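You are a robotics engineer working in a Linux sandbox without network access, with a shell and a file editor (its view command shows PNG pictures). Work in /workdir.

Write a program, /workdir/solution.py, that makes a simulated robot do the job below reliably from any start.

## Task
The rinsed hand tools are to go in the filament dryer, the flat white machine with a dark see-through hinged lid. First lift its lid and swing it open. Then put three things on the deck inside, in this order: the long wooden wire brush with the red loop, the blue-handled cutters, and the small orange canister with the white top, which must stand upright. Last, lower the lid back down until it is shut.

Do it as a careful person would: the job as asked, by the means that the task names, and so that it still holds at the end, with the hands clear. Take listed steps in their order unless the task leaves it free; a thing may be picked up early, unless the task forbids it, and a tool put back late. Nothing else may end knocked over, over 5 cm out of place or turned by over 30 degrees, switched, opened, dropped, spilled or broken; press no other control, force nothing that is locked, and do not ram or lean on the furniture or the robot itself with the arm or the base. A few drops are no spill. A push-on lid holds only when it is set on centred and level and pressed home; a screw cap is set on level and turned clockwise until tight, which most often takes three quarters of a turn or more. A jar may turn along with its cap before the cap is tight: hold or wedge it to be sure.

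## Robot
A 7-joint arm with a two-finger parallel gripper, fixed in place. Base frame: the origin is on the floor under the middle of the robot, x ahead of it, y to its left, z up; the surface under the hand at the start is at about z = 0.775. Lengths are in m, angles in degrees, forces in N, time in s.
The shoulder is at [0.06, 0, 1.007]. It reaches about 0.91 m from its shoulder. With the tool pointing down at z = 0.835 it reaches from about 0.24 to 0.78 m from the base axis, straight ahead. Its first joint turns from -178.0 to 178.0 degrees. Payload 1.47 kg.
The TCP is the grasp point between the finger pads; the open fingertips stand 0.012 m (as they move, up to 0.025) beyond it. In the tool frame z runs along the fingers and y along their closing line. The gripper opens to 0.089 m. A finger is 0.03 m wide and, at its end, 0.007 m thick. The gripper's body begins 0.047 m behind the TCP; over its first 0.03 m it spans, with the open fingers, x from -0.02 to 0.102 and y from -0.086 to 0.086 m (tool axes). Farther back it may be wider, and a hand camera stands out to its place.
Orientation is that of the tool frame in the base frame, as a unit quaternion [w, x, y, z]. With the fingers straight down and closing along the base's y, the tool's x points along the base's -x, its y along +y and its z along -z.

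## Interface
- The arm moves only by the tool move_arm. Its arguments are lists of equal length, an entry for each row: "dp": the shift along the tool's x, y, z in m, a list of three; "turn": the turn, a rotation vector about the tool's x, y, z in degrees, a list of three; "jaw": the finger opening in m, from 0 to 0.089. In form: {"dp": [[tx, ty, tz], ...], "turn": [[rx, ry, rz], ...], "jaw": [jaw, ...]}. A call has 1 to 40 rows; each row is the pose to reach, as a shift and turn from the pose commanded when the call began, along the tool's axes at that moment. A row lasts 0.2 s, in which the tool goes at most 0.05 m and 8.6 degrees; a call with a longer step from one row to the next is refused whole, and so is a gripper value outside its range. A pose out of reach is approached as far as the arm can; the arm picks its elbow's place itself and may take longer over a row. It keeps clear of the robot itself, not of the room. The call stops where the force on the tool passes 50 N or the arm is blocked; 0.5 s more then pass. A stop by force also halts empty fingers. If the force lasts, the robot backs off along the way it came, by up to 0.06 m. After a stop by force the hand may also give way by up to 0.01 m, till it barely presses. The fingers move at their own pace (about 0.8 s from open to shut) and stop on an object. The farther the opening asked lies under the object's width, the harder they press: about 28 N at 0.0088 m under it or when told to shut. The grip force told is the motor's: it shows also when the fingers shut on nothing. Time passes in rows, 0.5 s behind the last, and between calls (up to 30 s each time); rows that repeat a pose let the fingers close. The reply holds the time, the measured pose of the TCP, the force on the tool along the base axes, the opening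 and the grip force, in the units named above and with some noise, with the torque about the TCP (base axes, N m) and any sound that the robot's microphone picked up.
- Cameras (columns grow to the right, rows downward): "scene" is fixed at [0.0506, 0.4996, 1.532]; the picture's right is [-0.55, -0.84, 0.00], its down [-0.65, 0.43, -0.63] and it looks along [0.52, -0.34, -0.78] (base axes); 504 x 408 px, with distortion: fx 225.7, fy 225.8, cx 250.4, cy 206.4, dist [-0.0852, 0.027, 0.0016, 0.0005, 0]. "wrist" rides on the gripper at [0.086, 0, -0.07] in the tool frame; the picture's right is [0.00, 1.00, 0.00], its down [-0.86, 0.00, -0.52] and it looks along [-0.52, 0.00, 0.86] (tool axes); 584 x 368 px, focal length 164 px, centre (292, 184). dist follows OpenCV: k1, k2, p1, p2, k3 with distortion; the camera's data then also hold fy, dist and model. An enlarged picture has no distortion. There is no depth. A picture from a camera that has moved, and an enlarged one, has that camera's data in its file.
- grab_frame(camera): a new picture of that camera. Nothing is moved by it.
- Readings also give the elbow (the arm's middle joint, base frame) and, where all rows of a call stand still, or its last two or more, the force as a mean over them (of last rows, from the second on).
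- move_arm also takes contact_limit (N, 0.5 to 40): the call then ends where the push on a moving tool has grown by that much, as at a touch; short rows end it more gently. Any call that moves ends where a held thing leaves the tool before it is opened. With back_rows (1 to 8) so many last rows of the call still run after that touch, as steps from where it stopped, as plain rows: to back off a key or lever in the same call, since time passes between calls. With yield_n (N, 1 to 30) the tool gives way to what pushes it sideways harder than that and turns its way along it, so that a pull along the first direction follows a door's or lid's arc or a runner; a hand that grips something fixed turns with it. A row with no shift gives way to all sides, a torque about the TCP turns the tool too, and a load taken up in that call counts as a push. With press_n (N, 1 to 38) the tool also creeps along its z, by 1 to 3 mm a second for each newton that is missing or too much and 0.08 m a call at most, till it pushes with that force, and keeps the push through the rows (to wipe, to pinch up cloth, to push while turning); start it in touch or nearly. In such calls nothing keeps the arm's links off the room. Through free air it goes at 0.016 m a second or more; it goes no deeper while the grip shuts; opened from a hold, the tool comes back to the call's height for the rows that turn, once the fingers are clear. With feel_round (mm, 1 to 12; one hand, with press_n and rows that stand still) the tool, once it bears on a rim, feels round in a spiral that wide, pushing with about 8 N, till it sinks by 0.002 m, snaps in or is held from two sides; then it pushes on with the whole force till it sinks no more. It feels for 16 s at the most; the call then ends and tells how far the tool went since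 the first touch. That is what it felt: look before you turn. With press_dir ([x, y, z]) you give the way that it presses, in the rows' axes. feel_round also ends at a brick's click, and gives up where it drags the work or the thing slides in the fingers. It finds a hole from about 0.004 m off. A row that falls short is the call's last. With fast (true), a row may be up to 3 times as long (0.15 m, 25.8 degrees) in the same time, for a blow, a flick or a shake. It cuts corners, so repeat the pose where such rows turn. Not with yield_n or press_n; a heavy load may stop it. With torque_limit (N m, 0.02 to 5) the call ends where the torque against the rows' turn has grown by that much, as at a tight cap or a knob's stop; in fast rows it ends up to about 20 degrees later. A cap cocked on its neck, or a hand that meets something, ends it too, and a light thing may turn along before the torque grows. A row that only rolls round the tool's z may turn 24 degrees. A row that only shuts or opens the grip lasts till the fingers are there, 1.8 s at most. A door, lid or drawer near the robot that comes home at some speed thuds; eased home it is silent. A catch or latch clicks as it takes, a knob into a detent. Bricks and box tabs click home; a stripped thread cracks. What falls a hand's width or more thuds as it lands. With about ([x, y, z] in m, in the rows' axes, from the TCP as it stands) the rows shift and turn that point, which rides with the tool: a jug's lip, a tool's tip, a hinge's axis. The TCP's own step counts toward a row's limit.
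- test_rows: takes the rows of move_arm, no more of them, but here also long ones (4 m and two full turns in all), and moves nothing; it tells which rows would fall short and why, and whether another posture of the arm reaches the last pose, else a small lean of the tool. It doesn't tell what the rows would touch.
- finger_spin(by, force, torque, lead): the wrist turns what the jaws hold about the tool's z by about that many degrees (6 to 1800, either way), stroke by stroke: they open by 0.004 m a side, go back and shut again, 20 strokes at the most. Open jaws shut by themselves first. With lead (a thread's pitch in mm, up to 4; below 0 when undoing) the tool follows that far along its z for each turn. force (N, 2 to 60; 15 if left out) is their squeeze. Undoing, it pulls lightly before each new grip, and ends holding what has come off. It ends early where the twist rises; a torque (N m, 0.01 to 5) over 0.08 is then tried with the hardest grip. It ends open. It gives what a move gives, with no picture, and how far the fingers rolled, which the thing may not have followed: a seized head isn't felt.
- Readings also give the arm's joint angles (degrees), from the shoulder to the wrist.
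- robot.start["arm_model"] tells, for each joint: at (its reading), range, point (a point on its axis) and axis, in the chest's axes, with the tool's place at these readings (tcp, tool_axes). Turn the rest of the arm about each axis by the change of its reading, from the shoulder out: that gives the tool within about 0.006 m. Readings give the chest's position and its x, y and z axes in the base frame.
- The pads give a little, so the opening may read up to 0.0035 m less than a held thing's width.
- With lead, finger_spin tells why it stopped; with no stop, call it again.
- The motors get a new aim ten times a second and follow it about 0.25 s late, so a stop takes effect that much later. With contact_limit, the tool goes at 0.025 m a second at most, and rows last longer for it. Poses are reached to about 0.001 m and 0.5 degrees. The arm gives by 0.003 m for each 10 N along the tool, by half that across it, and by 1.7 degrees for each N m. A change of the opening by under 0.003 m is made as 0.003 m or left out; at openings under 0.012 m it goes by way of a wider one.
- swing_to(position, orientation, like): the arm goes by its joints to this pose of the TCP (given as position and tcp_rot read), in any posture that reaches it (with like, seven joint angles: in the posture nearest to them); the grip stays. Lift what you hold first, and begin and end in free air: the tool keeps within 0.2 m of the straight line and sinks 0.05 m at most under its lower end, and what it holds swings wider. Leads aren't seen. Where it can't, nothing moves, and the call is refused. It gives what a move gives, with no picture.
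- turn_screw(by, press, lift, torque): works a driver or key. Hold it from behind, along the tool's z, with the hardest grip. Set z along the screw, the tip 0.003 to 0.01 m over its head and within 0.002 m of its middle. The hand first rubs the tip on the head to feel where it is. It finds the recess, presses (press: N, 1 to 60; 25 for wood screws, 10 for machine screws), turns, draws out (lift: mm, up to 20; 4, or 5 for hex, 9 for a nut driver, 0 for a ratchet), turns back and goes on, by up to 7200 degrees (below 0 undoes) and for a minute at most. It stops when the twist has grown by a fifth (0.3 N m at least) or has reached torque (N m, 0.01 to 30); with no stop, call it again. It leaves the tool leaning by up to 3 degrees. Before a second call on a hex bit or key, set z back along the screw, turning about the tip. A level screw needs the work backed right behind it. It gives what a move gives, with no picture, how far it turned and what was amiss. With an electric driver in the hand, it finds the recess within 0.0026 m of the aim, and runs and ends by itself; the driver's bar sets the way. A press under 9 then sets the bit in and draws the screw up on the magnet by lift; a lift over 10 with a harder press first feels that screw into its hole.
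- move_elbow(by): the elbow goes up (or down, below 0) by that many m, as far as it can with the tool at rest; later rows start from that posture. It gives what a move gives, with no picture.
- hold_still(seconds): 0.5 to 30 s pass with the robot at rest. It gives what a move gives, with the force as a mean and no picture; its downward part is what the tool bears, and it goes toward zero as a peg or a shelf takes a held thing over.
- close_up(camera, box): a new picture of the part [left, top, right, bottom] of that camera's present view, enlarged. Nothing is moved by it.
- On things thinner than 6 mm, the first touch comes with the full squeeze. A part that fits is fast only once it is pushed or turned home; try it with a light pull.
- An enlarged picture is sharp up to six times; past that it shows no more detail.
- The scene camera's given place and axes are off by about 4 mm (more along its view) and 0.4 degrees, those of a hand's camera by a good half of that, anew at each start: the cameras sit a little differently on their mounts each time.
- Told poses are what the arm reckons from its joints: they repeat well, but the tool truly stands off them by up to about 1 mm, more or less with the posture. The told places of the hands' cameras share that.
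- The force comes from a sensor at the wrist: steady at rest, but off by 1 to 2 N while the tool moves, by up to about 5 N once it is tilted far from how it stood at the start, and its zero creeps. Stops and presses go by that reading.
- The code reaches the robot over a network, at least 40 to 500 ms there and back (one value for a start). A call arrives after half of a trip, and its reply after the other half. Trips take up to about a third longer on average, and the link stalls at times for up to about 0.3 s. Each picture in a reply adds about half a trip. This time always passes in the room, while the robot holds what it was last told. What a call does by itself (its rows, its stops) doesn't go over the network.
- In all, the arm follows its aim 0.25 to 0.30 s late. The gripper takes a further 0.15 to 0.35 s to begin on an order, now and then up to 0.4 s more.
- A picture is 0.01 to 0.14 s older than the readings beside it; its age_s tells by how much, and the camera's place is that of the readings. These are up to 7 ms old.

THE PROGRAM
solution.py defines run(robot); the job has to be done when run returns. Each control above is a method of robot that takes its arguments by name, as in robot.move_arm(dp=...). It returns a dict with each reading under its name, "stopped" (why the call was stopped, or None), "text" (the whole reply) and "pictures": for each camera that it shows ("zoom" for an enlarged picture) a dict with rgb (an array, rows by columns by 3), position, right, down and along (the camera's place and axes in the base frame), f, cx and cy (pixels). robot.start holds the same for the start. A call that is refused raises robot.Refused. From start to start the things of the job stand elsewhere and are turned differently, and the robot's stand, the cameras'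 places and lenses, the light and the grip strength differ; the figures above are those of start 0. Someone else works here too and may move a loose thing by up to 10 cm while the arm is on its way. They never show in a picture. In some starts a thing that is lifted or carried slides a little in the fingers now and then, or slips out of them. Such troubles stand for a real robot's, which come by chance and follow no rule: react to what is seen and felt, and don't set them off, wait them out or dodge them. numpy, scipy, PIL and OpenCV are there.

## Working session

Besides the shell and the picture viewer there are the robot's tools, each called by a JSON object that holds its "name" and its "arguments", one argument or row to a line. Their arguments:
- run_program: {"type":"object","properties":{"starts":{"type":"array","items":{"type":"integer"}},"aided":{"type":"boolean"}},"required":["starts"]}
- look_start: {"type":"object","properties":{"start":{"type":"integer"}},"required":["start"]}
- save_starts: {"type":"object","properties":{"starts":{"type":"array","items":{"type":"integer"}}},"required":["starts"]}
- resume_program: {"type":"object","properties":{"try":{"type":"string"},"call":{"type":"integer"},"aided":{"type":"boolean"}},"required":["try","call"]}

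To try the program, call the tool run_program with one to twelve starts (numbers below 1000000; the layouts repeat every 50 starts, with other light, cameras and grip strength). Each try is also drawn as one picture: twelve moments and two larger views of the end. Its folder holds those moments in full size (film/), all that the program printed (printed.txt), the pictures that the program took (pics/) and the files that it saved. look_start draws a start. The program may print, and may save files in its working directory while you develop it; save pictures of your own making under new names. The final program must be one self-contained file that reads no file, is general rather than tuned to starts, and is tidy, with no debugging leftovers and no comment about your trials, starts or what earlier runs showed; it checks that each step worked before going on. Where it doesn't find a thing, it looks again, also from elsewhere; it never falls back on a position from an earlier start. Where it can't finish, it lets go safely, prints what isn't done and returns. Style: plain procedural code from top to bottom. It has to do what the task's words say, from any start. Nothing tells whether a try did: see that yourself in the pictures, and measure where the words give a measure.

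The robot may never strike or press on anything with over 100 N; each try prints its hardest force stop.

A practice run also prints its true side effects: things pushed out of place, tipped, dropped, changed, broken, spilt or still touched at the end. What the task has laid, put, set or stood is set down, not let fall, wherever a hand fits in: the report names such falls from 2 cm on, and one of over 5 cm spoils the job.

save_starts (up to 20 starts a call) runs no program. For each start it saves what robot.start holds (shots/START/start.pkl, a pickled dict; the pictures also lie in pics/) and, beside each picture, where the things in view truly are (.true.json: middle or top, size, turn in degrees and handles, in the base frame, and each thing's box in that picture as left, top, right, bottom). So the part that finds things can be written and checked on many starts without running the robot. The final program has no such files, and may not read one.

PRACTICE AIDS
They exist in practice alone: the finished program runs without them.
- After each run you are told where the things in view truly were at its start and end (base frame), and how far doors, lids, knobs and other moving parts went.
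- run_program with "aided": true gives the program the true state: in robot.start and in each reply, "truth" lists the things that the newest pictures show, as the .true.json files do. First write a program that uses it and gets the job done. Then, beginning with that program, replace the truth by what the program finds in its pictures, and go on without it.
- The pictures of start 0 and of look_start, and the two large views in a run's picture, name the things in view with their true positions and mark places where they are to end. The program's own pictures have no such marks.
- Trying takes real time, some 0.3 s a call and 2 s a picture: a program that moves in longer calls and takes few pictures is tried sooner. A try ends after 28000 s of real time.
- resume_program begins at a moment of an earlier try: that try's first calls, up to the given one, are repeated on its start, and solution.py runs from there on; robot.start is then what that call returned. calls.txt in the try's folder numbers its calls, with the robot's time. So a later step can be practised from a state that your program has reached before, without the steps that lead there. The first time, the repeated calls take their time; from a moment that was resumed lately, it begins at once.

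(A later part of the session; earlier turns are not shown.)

{"name": "run_program", "arguments": {
  "starts": [50,51,52,53,55,56,58,60,65,67,71,89],
  "aided": true
}}

```text
start 50: the program ran to its end; ended at 176 s after 97 calls; force stops 0; side effects: brass brush tipped; brass brush was dropped, not set down; brass brush was let fall 8 cm into its place; picture: runs/018_start50/film.png
truly, at the start (base frame, m): filament dryer lid middle [0.502, 0.304, 0.888], turned to -0.0 degrees (shut 0.0, open 100.0); brass brush middle [0.304, 0.79, 0.788], turned 45.0 degrees; flush cutters middle [0.4, 0.591, 0.78], turned 11.0 degrees; spent desiccant canister middle [0.515, 0.689, 0.801], turned 133.0 degrees; isopropyl bottle cap middle [0.128, 0.498, 0.928], turned 136.0 degrees; filament dryer plug middle [0.304, 0.247, 0.83], turned 39.0 degrees; isopropyl bottle middle [0.128, 0.498, 0.854], turned 136.0 degrees
truly, at the end (base frame, m): filament dryer lid middle [0.367, 0.17, 0.971], turned to 89.3 degrees (shut 0.0, open 100.0); brass brush middle [0.2, 0.664, 0.817], turned 107.0 degrees; filament dryer deck top [0.499, 0.302, 0.829], turned 135.0 degrees; flush cutters middle [0.4, 0.591, 0.78], turned 11.0 degrees; spent desiccant canister middle [0.515, 0.689, 0.801], turned 133.0 degrees; isopropyl bottle cap middle [0.128, 0.498, 0.928], turned 136.0 degrees; isopropyl bottle middle [0.128, 0.498, 0.854], turned 136.0 degrees; grey filament spool middle [0.042, 0.627, 0.808], turned 35.0 degrees; red filament spool middle [0.175, 0.778, 0.808], turned 33.0 degrees; flush cutters handle middle [0.353, 0.564, 0.78], turned to -0.0 degrees (shut 0.0, open 19.0); silver filament spool middle [-0.096, 0.774, 0.808], turned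 -12.0 degrees; orange filament spool middle [0.04, 0.927, 0.808], turned -26.0 degrees; yellow filament spool middle [0.322, 0.921, 0.808], turned 6.0 degrees
truly, parts that move: filament dryer lid turns from 0 (shut) to 100 (open) degrees: -0 at the start, -0 to 89.3 on the way, 89.3 at the end; filament dryer heat dial turns from 0 (shut) to 120 (open) degrees: 0 at the start, 0 to 0 on the way, 0 at the end; filament dryer power switch turns from 0 (shut) to 44 (open) degrees: -0 at the start, -0 to -0 on the way, -0 at the end; winder take up turntable turns from 0 (shut) to 360 (open) degrees: -0 at the start, -0 to -0 on the way, -0 at the end; flush cutters handle turns from 0 (shut) to 19 (open) degrees: -0 at the start, -0 to -0 on the way, -0 at the end; filament dryer start button slides from 0 (shut) to 4 (open) mm: -0 at the start, -0 to -0 on the way, -0 at the end; spool winder crank turns from 0 (shut) to 360 (open) degrees: -0 at the start, -0 to -0 on the way, -0 at the end
Not done: the brush is not on the deck

start 51: the program ran to its end; ended at 330 s after 150 calls; force stops 0; side effects: none; picture: runs/018_start51/film.png
truly, at the start (base frame, m): filament dryer lid middle [0.431, 0.304, 0.888], turned to -0.0 degrees (shut 0.0, open 100.0); brass brush middle [0.233, 0.79, 0.788], turned 45.0 degrees; flush cutters middle [0.237, 0.422, 0.78], turned -23.0 degrees; spent desiccant canister middle [0.372, 0.544, 0.801], turned -168.0 degrees; filament dryer plug middle [0.233, 0.247, 0.83], turned 39.0 degrees; filament dryer middle [0.442, 0.314, 0.808], turned 135.0 degrees; isopropyl bottle cap middle [0.057, 0.498, 0.928], turned 136.0 degrees; filament dryer cord middle [0.337, 0.143, 0.79]
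truly, at the end (base frame, m): filament dryer lid middle [0.431, 0.303, 0.888], turned to -0.0 degrees (shut 0.0, open 100.0); filament dryer heat dial middle [0.564, 0.387, 0.824], turned to 0.0 degrees (shut 0.0, open 120.0); filament dryer middle [0.442, 0.314, 0.808], turned 135.0 degrees; filament dryer power switch middle [0.611, 0.35, 0.822], turned to -0.0 degrees (shut 0.0, open 44.0); untrimmed phone stand middle [0.665, 0.424, 0.815], turned 135.0 degrees; empty spool middle [0.59, 0.047, 0.836], turned 55.0 degrees; filament dryer plug middle [0.233, 0.247, 0.83], turned 39.0 degrees; filament dryer cord middle [0.337, 0.143, 0.79]; winder take up turntable middle [0.59, 0.047, 0.8], turned to -0.0 degrees (shut 0.0, open 360.0); purple filament spool middle [0.771, 0.269, 0.808], turned 45.0 degrees; spool winder crank middle [0.801, 0.094, 0.894], turned to -0.0 degrees (shut 0.0, open 360.0)
truly, parts that move: filament dryer lid turns from 0 (shut) to 100 (open) degrees: -0 at the start, -0 to 89.6 on the way, -0 at the end; filament dryer heat dial turns from 0 (shut) to 120 (open) degrees: 0 at the start, 0 to 0 on the way, 0 at the end; winder take up turntable turns from 0 (shut) to 360 (open) degrees: -0 at the start, -0 to -0 on the way, -0 at the end; spool winder crank turns from 0 (shut) to 360 (open) degrees: -0 at the start, -0 to -0 on the way, -0 at the end; filament dryer power switch turns from 0 (shut) to 44 (open) degrees: -0 at the start, -0 to -0 on the way, -0 at the end; flush cutters handle turns from 0 (shut) to 19 (open) degrees: -0 at the start, -0 to -0 on the way, -0 at the end; filament dryer start button slides from 0 (shut) to 4 (open) mm: -0 at the start, -0 to -0 on the way, -0 at the end
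Done: the three things are in the dryer and its lid is shut.

start 52: the program ran to its end; ended at 285 s after 146 calls; force stops 0; side effects: none; picture: runs/018_start52/film.png
truly, at the start (base frame, m): filament dryer lid middle [0.431, 0.304, 0.888], turned to -0.0 degrees (shut 0.0, open 100.0); brass brush middle [0.233, 0.79, 0.788], turned 45.0 degrees; flush cutters middle [0.158, 0.458, 0.78], turned 143.0 degrees; spent desiccant canister middle [0.301, 0.528, 0.801], turned 178.0 degrees; isopropyl bottle cap middle [0.057, 0.498, 0.928], turned 136.0 degrees; isopropyl bottle middle [0.057, 0.498, 0.854], turned 136.0 degrees; filament dryer plug middle [0.233, 0.247, 0.83], turned 39.0 degrees
truly, at the end (base frame, m): filament dryer lid middle [0.431, 0.304, 0.888], turned to -0.0 degrees (shut 0.0, open 100.0); filament dryer heat dial middle [0.564, 0.387, 0.824], turned to 0.0 degrees (shut 0.0, open 120.0); filament dryer middle [0.442, 0.314, 0.808], turned 135.0 degrees; filament dryer power switch middle [0.611, 0.35, 0.822], turned to -0.0 degrees (shut 0.0, open 44.0); filament dryer start button middle [0.467, 0.478, 0.819], slid to -0.0 (shut 0.0, open 0.004); untrimmed phone stand middle [0.665, 0.424, 0.815], turned 135.0 degrees; empty spool middle [0.59, 0.047, 0.836], turned 55.0 degrees; filament dryer plug middle [0.233, 0.247, 0.83], turned 39.0 degrees; filament dryer cord middle [0.337, 0.143, 0.79]; purple filament spool middle [0.771, 0.269, 0.808], turned 45.0 degrees; winder take up turntable middle [0.59, 0.047, 0.8], turned to -0.0 degrees (shut 0.0, open 360.0); spool winder crank middle [0.801, 0.094, 0.894], turned to -0.0 degrees (shut 0.0, open 360.0)
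truly, parts that move: filament dryer lid turns from 0 (shut) to 100 (open) degrees: -0 at the start, -0 to 89.2 on the way, -0 at the end; flush cutters handle turns from 0 (shut) to 19 (open) degrees: -0 at the start, -0 to -0 on the way, -0 at the end; filament dryer start button slides from 0 (shut) to 4 (open) mm: -0 at the start, -0 to -0 on the way, -0 at the end; filament dryer heat dial turns from 0 (shut) to 120 (open) degrees: 0 at the start, 0 to 0 on the way, 0 at the end; filament dryer power switch turns from 0 (shut) to 44 (open) degrees: -0 at the start, -0 to -0 on the way, -0 at the end; winder take up turntable turns from 0 (shut) to 360 (open) degrees: -0 at the start, -0 to -0 on the way, -0 at the end; spool winder crank turns from 0 (shut) to 360 (open) degrees: -0 at the start, -0 to -0 on the way, -0 at the end
Done: the three things are in the dryer and its lid is shut.

start 53: the program ran to its end; ended at 256 s after 124 calls; force stops 0; side effects: none; picture: runs/018_start53/film.png
truly, at the start (base frame, m): filament dryer lid middle [0.537, 0.268, 0.888], turned to -0.0 degrees (shut 0.0, open 100.0); brass brush middle [0.339, 0.755, 0.788], turned 45.0 degrees; flush cutters middle [0.409, 0.442, 0.78], turned -153.0 degrees; spent desiccant canister middle [0.485, 0.609, 0.801], turned -38.0 degrees
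truly, at the end (base frame, m): filament dryer lid middle [0.537, 0.269, 0.888], turned to -0.0 degrees (shut 0.0, open 100.0); filament dryer middle [0.548, 0.279, 0.808], turned 135.0 degrees; filament dryer heat dial middle [0.671, 0.352, 0.824], turned to 0.0 degrees (shut 0.0, open 120.0); filament dryer plug middle [0.339, 0.212, 0.83], turned 39.0 degrees; filament dryer power switch middle [0.717, 0.315, 0.822], turned to -0.0 degrees (shut 0.0, open 44.0); filament dryer cord middle [0.443, 0.108, 0.79]; isopropyl bottle cap middle [0.163, 0.463, 0.928], turned 136.0 degrees; untrimmed phone stand middle [0.771, 0.389, 0.815], turned 135.0 degrees
truly, parts that move: filament dryer lid turns from 0 (shut) to 100 (open) degrees: -0 at the start, -0 to 89.3 on the way, -0 at the end; winder take up turntable turns from 0 (shut) to 360 (open) degrees: -0 at the start, -0 to -0 on the way, -0 at the end; filament dryer heat dial turns from 0 (shut) to 120 (open) degrees: 0 at the start, 0 to 0 on the way, 0 at the end; filament dryer power switch turns from 0 (shut) to 44 (open) degrees: -0 at the start, -0 to -0 on the way, -0 at the end; flush cutters handle turns from 0 (shut) to 19 (open) degrees: -0 at the start, -0 to -0 on the way, -0 at the end; filament dryer start button slides from 0 (shut) to 4 (open) mm: -0 at the start, -0 to -0 on the way, -0 at the end; spool winder crank turns from 0 (shut) to 360 (open) degrees: -0 at the start, -0 to -0 on the way, -0 at the end
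Done: the three things are in the dryer and its lid is shut.

start 55: the program ran to its end; ended at 310 s after 147 calls; force stops 0; side effects: none; picture: runs/018_start55/film.png
truly, at the start (base frame, m): filament dryer lid middle [0.502, 0.233, 0.888], turned to -0.0 degrees (shut 0.0, open 100.0); brass brush middle [0.304, 0.719, 0.788], turned 45.0 degrees; flush cutters middle [0.311, 0.48, 0.78], turned -40.0 degrees; spent desiccant canister middle [0.533, 0.537, 0.801], turned 158.0 degrees; isopropyl bottle cap middle [0.128, 0.428, 0.928], turned 136.0 degrees; filament dryer plug middle [0.304, 0.177, 0.83], turned 39.0 degrees
truly, at the end (base frame, m): filament dryer lid middle [0.502, 0.233, 0.888], turned to -0.0 degrees (shut 0.0, open 100.0); filament dryer middle [0.512, 0.244, 0.808], turned 135.0 degrees; filament dryer start button middle [0.538, 0.408, 0.819], slid to -0.0 (shut 0.0, open 0.004); filament dryer heat dial middle [0.635, 0.316, 0.824], turned to 0.0 degrees (shut 0.0, open 120.0); filament dryer power switch middle [0.682, 0.279, 0.822], turned to -0.0 degrees (shut 0.0, open 44.0); filament dryer plug middle [0.304, 0.177, 0.83], turned 39.0 degrees; untrimmed phone stand middle [0.735, 0.353, 0.815], turned 135.0 degrees; filament dryer cord middle [0.408, 0.073, 0.79]; isopropyl bottle cap middle [0.128, 0.428, 0.928], turned 136.0 degrees
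truly, parts that move: filament dryer lid turns from 0 (shut) to 100 (open) degrees: -0 at the start, -0 to 89.4 on the way, -0 at the end; filament dryer heat dial turns from 0 (shut) to 120 (open) degrees: 0 at the start, 0 to 0 on the way, 0 at the end; filament dryer power switch turns from 0 (shut) to 44 (open) degrees: -0 at the start, -0 to -0 on the way, -0 at the end; filament dryer start button slides from 0 (shut) to 4 (open) mm: -0 at the start, -0 to -0 on the way, -0 at the end; winder take up turntable turns from 0 (shut) to 360 (open) degrees: -0 at the start, -0 to -0 on the way, -0 at the end; spool winder crank turns from 0 (shut) to 360 (open) degrees: -0 at the start, -0 to -0 on the way, -0 at the end; flush cutters handle turns from 0 (shut) to 19 (open) degrees: -0 at the start, -0 to -0 on the way, -0 at the end
Done: the three things are in the dryer and its lid is shut.

start 56: the program ran to its end; ended at 289 s after 136 calls; force stops 0; side effects: none; picture: runs/018_start56/film.png
truly, at the start (base frame, m): filament dryer lid middle [0.466, 0.268, 0.888], turned to -0.0 degrees (shut 0.0, open 100.0); brass brush middle [0.269, 0.755, 0.788], turned 45.0 degrees; flush cutters middle [0.495, 0.587, 0.78], turned 173.0 degrees; spent desiccant canister middle [0.286, 0.595, 0.801], turned 101.0 degrees; isopropyl bottle cap middle [0.093, 0.463, 0.928], turned 136.0 degrees; isopropyl bottle middle [0.093, 0.463, 0.854], turned 136.0 degrees
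truly, at the end (base frame, m): filament dryer lid middle [0.466, 0.268, 0.888], turned to -0.0 degrees (shut 0.0, open 100.0); filament dryer middle [0.477, 0.279, 0.808], turned 135.0 degrees; filament dryer heat dial middle [0.6, 0.352, 0.824], turned to 0.0 degrees (shut 0.0, open 120.0); filament dryer power switch middle [0.646, 0.315, 0.822], turned to -0.0 degrees (shut 0.0, open 44.0); filament dryer plug middle [0.269, 0.212, 0.83], turned 39.0 degrees; untrimmed phone stand middle [0.7, 0.389, 0.815], turned 135.0 degrees; filament dryer cord middle [0.372, 0.108, 0.79]; isopropyl bottle cap middle [0.093, 0.463, 0.928], turned 136.0 degrees
truly, parts that move: filament dryer lid turns from 0 (shut) to 100 (open) degrees: -0 at the start, -0 to 89.1 on the way, -0 at the end; winder take up turntable turns from 0 (shut) to 360 (open) degrees: -0 at the start, -0 to -0 on the way, -0 at the end; spool winder crank turns from 0 (shut) to 360 (open) degrees: -0 at the start, -0 to -0 on the way, -0 at the end; filament dryer heat dial turns from 0 (shut) to 120 (open) degrees: 0 at the start, 0 to 0 on the way, 0 at the end; filament dryer power switch turns from 0 (shut) to 44 (open) degrees: -0 at the start, -0 to -0 on the way, -0 at the end; filament dryer start button slides from 0 (shut) to 4 (open) mm: -0 at the start, -0 to -0 on the way, -0 at the end; flush cutters handle turns from 0 (shut) to 19 (open) degrees: -0 at the start, -0 to -0 on the way, -0 at the end
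Done: the three things are in the dryer and its lid is shut.

start 58: the program ran to its end; ended at 281 s after 146 calls; force stops 0; side effects: none; picture: runs/018_start58/film.png
truly, at the start (base frame, m): filament dryer lid middle [0.431, 0.304, 0.888], turned to -0.0 degrees (shut 0.0, open 100.0); brass brush middle [0.233, 0.79, 0.788], turned 45.0 degrees; flush cutters middle [0.234, 0.479, 0.78], turned 129.0 degrees; spent desiccant canister middle [0.296, 0.595, 0.801], turned -72.0 degrees; isopropyl bottle cap middle [0.057, 0.498, 0.928], turned 136.0 degrees; filament dryer plug middle [0.233, 0.247, 0.83], turned 39.0 degrees; isopropyl bottle middle [0.057, 0.498, 0.854], turned 136.0 degrees
truly, at the end (base frame, m): filament dryer lid middle [0.431, 0.303, 0.888], turned to -0.0 degrees (shut 0.0, open 100.0); filament dryer heat dial middle [0.564, 0.387, 0.824], turned to 0.0 degrees (shut 0.0, open 120.0); filament dryer middle [0.442, 0.314, 0.808], turned 135.0 degrees; filament dryer power switch middle [0.611, 0.35, 0.822], turned to -0.0 degrees (shut 0.0, open 44.0); filament dryer start button middle [0.467, 0.478, 0.819], slid to -0.0 (shut 0.0, open 0.004); untrimmed phone stand middle [0.665, 0.424, 0.815], turned 135.0 degrees; empty spool middle [0.59, 0.047, 0.836], turned 55.0 degrees; filament dryer plug middle [0.233, 0.247, 0.83], turned 39.0 degrees; filament dryer cord middle [0.337, 0.143, 0.79]; winder take up turntable middle [0.59, 0.047, 0.8], turned to -0.0 degrees (shut 0.0, open 360.0); purple filament spool middle [0.771, 0.269, 0.808], turned 45.0 degrees; spool winder crank middle [0.801, 0.094, 0.894], turned to -0.0 degrees (shut 0.0, open 360.0)
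truly, parts that move: filament dryer lid turns from 0 (shut) to 100 (open) degrees: -0 at the start, -0 to 89.3 on the way, -0 at the end; filament dryer start button slides from 0 (shut) to 4 (open) mm: -0 at the start, -0 to -0 on the way, -0 at the end; flush cutters handle turns from 0 (shut) to 19 (open) degrees: -0 at the start, -0 to -0 on the way, -0 at the end; filament dryer heat dial turns from 0 (shut) to 120 (open) degrees: 0 at the start, 0 to 0 on the way, 0 at the end; filament dryer power switch turns from 0 (shut) to 44 (open) degrees: -0 at the start, -0 to -0 on the way, -0 at the end; winder take up turntable turns from 0 (shut) to 360 (open) degrees: -0 at the start, -0 to -0 on the way, -0 at the end; spool winder crank turns from 0 (shut) to 360 (open) degrees: -0 at the start, -0 to -0 on the way, -0 at the end
Done: the three things are in the dryer and its lid is shut.

start 60: the program ran to its end; ended at 289 s after 132 calls; force stops 0; side effects: none; picture: runs/018_start60/film.png
truly, at the start (base frame, m): filament dryer lid middle [0.42, -0.24, 0.888], turned to -0.0 degrees (shut 0.0, open 100.0); brass brush middle [0.623, 0.244, 0.788], turned 0.0 degrees; flush cutters middle [0.503, 0.057, 0.78], turned 3.0 degrees; spent desiccant canister middle [0.773, 0.051, 0.801], turned 158.0 degrees; isopropyl bottle cap middle [0.293, 0.162, 0.928], turned 91.0 degrees
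truly, at the end (base frame, m): filament dryer lid middle [0.42, -0.24, 0.888], turned to -0.0 degrees (shut 0.0, open 100.0); filament dryer middle [0.434, -0.24, 0.808], turned 90.0 degrees; filament dryer heat dial middle [0.573, -0.275, 0.824], turned to 0.0 degrees (shut 0.0, open 120.0); filament dryer power switch middle [0.58, -0.334, 0.822], turned to -0.0 degrees (shut 0.0, open 44.0); filament dryer plug middle [0.24, -0.14, 0.83], turned -6.0 degrees; untrimmed phone stand middle [0.67, -0.32, 0.815], turned 90.0 degrees; filament dryer cord middle [0.24, -0.287, 0.79]; isopropyl bottle cap middle [0.293, 0.162, 0.928], turned 91.0 degrees; empty spool middle [0.35, -0.534, 0.836], turned 10.0 degrees
truly, parts that move: filament dryer lid turns from 0 (shut) to 100 (open) degrees: -0 at the start, -0 to 89.5 on the way, -0 at the end; flush cutters handle turns from 0 (shut) to 19 (open) degrees: -0 at the start, -0 to -0 on the way, -0 at the end; winder take up turntable turns from 0 (shut) to 360 (open) degrees: -0 at the start, -0 to -0 on the way, -0 at the end; spool winder crank turns from 0 (shut) to 360 (open) degrees: -0 at the start, -0 to -0 on the way, -0 at the end; filament dryer heat dial turns from 0 (shut) to 120 (open) degrees: 0 at the start, 0 to 0 on the way, 0 at the end; filament dryer power switch turns from 0 (shut) to 44 (open) degrees: -0 at the start, -0 to -0 on the way, -0 at the end; filament dryer start button slides from 0 (shut) to 4 (open) mm: -0 at the start, -0 to -0 on the way, -0 at the end; winder supply turntable turns from 0 (shut) to 360 (open) degrees: 0 at the start, 0 to 0 on the way, 0 at the end
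Done: the three things are in the dryer and its lid is shut.

start 65: the program ran to its end; ended at 340 s after 169 calls; force stops 0; side effects: none; picture: runs/018_start65/film.png
truly, at the start (base frame, m): filament dryer lid middle [0.502, 0.233, 0.888], turned to -0.0 degrees (shut 0.0, open 100.0); brass brush middle [0.304, 0.719, 0.788], turned 45.0 degrees; flush cutters middle [0.213, 0.299, 0.78], turned -47.0 degrees; spent desiccant canister middle [0.312, 0.517, 0.801], turned 107.0 degrees; filament dryer plug middle [0.304, 0.177, 0.83], turned 39.0 degrees; isopropyl bottle cap middle [0.128, 0.428, 0.928], turned 136.0 degrees
truly, at the end (base frame, m): filament dryer lid middle [0.502, 0.233, 0.888], turned to -0.0 degrees (shut 0.0, open 100.0); filament dryer middle [0.512, 0.244, 0.808], turned 135.0 degrees; filament dryer heat dial middle [0.635, 0.316, 0.824], turned to 0.0 degrees (shut 0.0, open 120.0); filament dryer power switch middle [0.682, 0.279, 0.822], turned to -0.0 degrees (shut 0.0, open 44.0); empty spool middle [0.66, -0.024, 0.836], turned 55.0 degrees; filament dryer cord middle [0.408, 0.073, 0.79]; filament dryer plug middle [0.304, 0.177, 0.83], turned 39.0 degrees; untrimmed phone stand middle [0.735, 0.353, 0.815], turned 135.0 degrees; winder take up turntable middle [0.66, -0.024, 0.8], turned to -0.0 degrees (shut 0.0, open 360.0); purple filament spool middle [0.841, 0.198, 0.808], turned 45.0 degrees; spool winder crank middle [0.872, 0.023, 0.894], turned to -0.0 degrees (shut 0.0, open 360.0)
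truly, parts that move: filament dryer lid turns from 0 (shut) to 100 (open) degrees: -0 at the start, -0 to 89.2 on the way, -0 at the end; winder take up turntable turns from 0 (shut) to 360 (open) degrees: -0 at the start, -0 to -0 on the way, -0 at the end; spool winder crank turns from 0 (shut) to 360 (open) degrees: -0 at the start, -0 to -0 on the way, -0 at the end; filament dryer heat dial turns from 0 (shut) to 120 (open) degrees: 0 at the start, 0 to 0 on the way, 0 at the end; filament dryer power switch turns from 0 (shut) to 44 (open) degrees: -0 at the start, -0 to -0 on the way, -0 at the end; flush cutters handle turns from 0 (shut) to 19 (open) degrees: -0 at the start, -0 to -0 on the way, -0 at the end; filament dryer start button slides from 0 (shut) to 4 (open) mm: -0 at the start, -0 to -0 on the way, -0 at the end
Done: the three things are in the dryer and its lid is shut.

start 67: the program ran to its end; ended at 271 s after 136 calls; force stops 0; side effects: none; picture: runs/018_start67/film.png
truly, at the start (base frame, m): filament dryer lid middle [0.466, 0.268, 0.888], turned to -0.0 degrees (shut 0.0, open 100.0); brass brush middle [0.269, 0.755, 0.788], turned 45.0 degrees; flush cutters middle [0.42, 0.566, 0.78], turned -13.0 degrees; spent desiccant canister middle [0.22, 0.532, 0.801], turned 57.0 degrees; filament dryer plug middle [0.269, 0.212, 0.83], turned 39.0 degrees; filament dryer cord middle [0.372, 0.108, 0.79]
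truly, at the end (base frame, m): filament dryer lid middle [0.466, 0.269, 0.888], turned to -0.0 degrees (shut 0.0, open 100.0); filament dryer middle [0.477, 0.279, 0.808], turned 135.0 degrees; filament dryer heat dial middle [0.6, 0.352, 0.824], turned to 0.0 degrees (shut 0.0, open 120.0); filament dryer power switch middle [0.646, 0.315, 0.822], turned to -0.0 degrees (shut 0.0, open 44.0); empty spool middle [0.625, 0.011, 0.836], turned 55.0 degrees; filament dryer cord middle [0.372, 0.108, 0.79]; filament dryer plug middle [0.269, 0.212, 0.83], turned 39.0 degrees; untrimmed phone stand middle [0.7, 0.389, 0.815], turned 135.0 degrees; winder take up turntable middle [0.625, 0.011, 0.8], turned to -0.0 degrees (shut 0.0, open 360.0); purple filament spool middle [0.806, 0.233, 0.808], turned 45.0 degrees; spool winder crank middle [0.836, 0.058, 0.894], turned to -0.0 degrees (shut 0.0, open 360.0)
truly, parts that move: filament dryer lid turns from 0 (shut) to 100 (open) degrees: -0 at the start, -0 to 89.3 on the way, -0 at the end; filament dryer heat dial turns from 0 (shut) to 120 (open) degrees: 0 at the start, 0 to 0 on the way, 0 at the end; winder take up turntable turns from 0 (shut) to 360 (open) degrees: -0 at the start, -0 to -0 on the way, -0 at the end; spool winder crank turns from 0 (shut) to 360 (open) degrees: -0 at the start, -0 to -0 on the way, -0 at the end; filament dryer power switch turns from 0 (shut) to 44 (open) degrees: -0 at the start, -0 to -0 on the way, -0 at the end; flush cutters handle turns from 0 (shut) to 19 (open) degrees: -0 at the start, -0 to -0 on the way, -0 at the end; filament dryer start button slides from 0 (shut) to 4 (open) mm: -0 at the start, -0 to -0 on the way, -0 at the end
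Done: the three things are in the dryer and its lid is shut.

start 71: the program ran to its end; ended at 282 s after 141 calls; force stops 0; side effects: none; picture: runs/018_start71/film.png
truly, at the start (base frame, m): filament dryer lid middle [0.502, 0.233, 0.888], turned to -0.0 degrees (shut 0.0, open 100.0); brass brush middle [0.304, 0.719, 0.788], turned 45.0 degrees; flush cutters middle [0.414, 0.458, 0.78], turned -100.0 degrees; spent desiccant canister middle [0.56, 0.66, 0.801], turned 29.0 degrees; isopropyl bottle cap middle [0.128, 0.428, 0.928], turned 136.0 degrees
truly, at the end (base frame, m): filament dryer lid middle [0.502, 0.233, 0.888], turned to -0.0 degrees (shut 0.0, open 100.0); filament dryer middle [0.512, 0.244, 0.808], turned 135.0 degrees; filament dryer heat dial middle [0.635, 0.316, 0.824], turned to 0.0 degrees (shut 0.0, open 120.0); filament dryer power switch middle [0.682, 0.28, 0.822], turned to -0.0 degrees (shut 0.0, open 44.0); filament dryer plug middle [0.304, 0.177, 0.83], turned 39.0 degrees; untrimmed phone stand middle [0.735, 0.353, 0.815], turned 135.0 degrees; filament dryer cord middle [0.408, 0.073, 0.79]; isopropyl bottle cap middle [0.128, 0.428, 0.928], turned 136.0 degrees
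truly, parts that move: filament dryer lid turns from 0 (shut) to 100 (open) degrees: -0 at the start, -0 to 89 on the way, -0 at the end; filament dryer heat dial turns from 0 (shut) to 120 (open) degrees: 0 at the start, 0 to 0 on the way, 0 at the end; winder take up turntable turns from 0 (shut) to 360 (open) degrees: -0 at the start, -0 to -0 on the way, -0 at the end; spool winder crank turns from 0 (shut) to 360 (open) degrees: -0 at the start, -0 to -0 on the way, -0 at the end; filament dryer power switch turns from 0 (shut) to 44 (open) degrees: -0 at the start, -0 to -0 on the way, -0 at the end; flush cutters handle turns from 0 (shut) to 19 (open) degrees: -0 at the start, -0 to -0 on the way, -0 at the end; winder supply turntable turns from 0 (shut) to 360 (open) degrees: 0 at the start, 0 to 0 on the way, 0 at the end; filament dryer start button slides from 0 (shut) to 4 (open) mm: -0 at the start, -0 to -0 on the way, -0 at the end
Done: the three things are in the dryer and its lid is shut.

start 89: the program ran to its end; ended at 300 s after 126 calls; force stops 0; side effects: none; picture: runs/018_start89/film.png
truly, at the start (base frame, m): filament dryer lid middle [0.502, 0.233, 0.888], turned to -0.0 degrees (shut 0.0, open 100.0); brass brush middle [0.304, 0.719, 0.788], turned 45.0 degrees; flush cutters middle [0.357, 0.476, 0.78], turned 18.0 degrees; spent desiccant canister middle [0.511, 0.703, 0.801], turned 67.0 degrees; isopropyl bottle cap middle [0.128, 0.428, 0.928], turned 136.0 degrees
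truly, at the end (base frame, m): filament dryer lid middle [0.502, 0.233, 0.888], turned to -0.0 degrees (shut 0.0, open 100.0); filament dryer middle [0.512, 0.244, 0.808], turned 135.0 degrees; filament dryer heat dial middle [0.635, 0.316, 0.824], turned to 0.0 degrees (shut 0.0, open 120.0); filament dryer power switch middle [0.682, 0.279, 0.822], turned to -0.0 degrees (shut 0.0, open 44.0); filament dryer plug middle [0.304, 0.177, 0.83], turned 39.0 degrees; filament dryer cord middle [0.408, 0.073, 0.79]; untrimmed phone stand middle [0.735, 0.353, 0.815], turned 135.0 degrees; isopropyl bottle cap middle [0.128, 0.428, 0.928], turned 136.0 degrees
truly, parts that move: filament dryer lid turns from 0 (shut) to 100 (open) degrees: -0 at the start, -0 to 89.8 on the way, -0 at the end; filament dryer heat dial turns from 0 (shut) to 120 (open) degrees: 0 at the start, 0 to 0 on the way, 0 at the end; winder take up turntable turns from 0 (shut) to 360 (open) degrees: -0 at the start, -0 to -0 on the way, -0 at the end; spool winder crank turns from 0 (shut) to 360 (open) degrees: -0 at the start, -0 to -0 on the way, -0 at the end; filament dryer power switch turns from 0 (shut) to 44 (open) degrees: -0 at the start, -0 to -0 on the way, -0 at the end; flush cutters handle turns from 0 (shut) to 19 (open) degrees: -0 at the start, -0 to -0 on the way, -0 at the end; filament dryer start button slides from 0 (shut) to 4 (open) mm: -0 at the start, -0 to -0 on the way, -0 at the end
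Done: the three things are in the dryer and its lid is shut.
```

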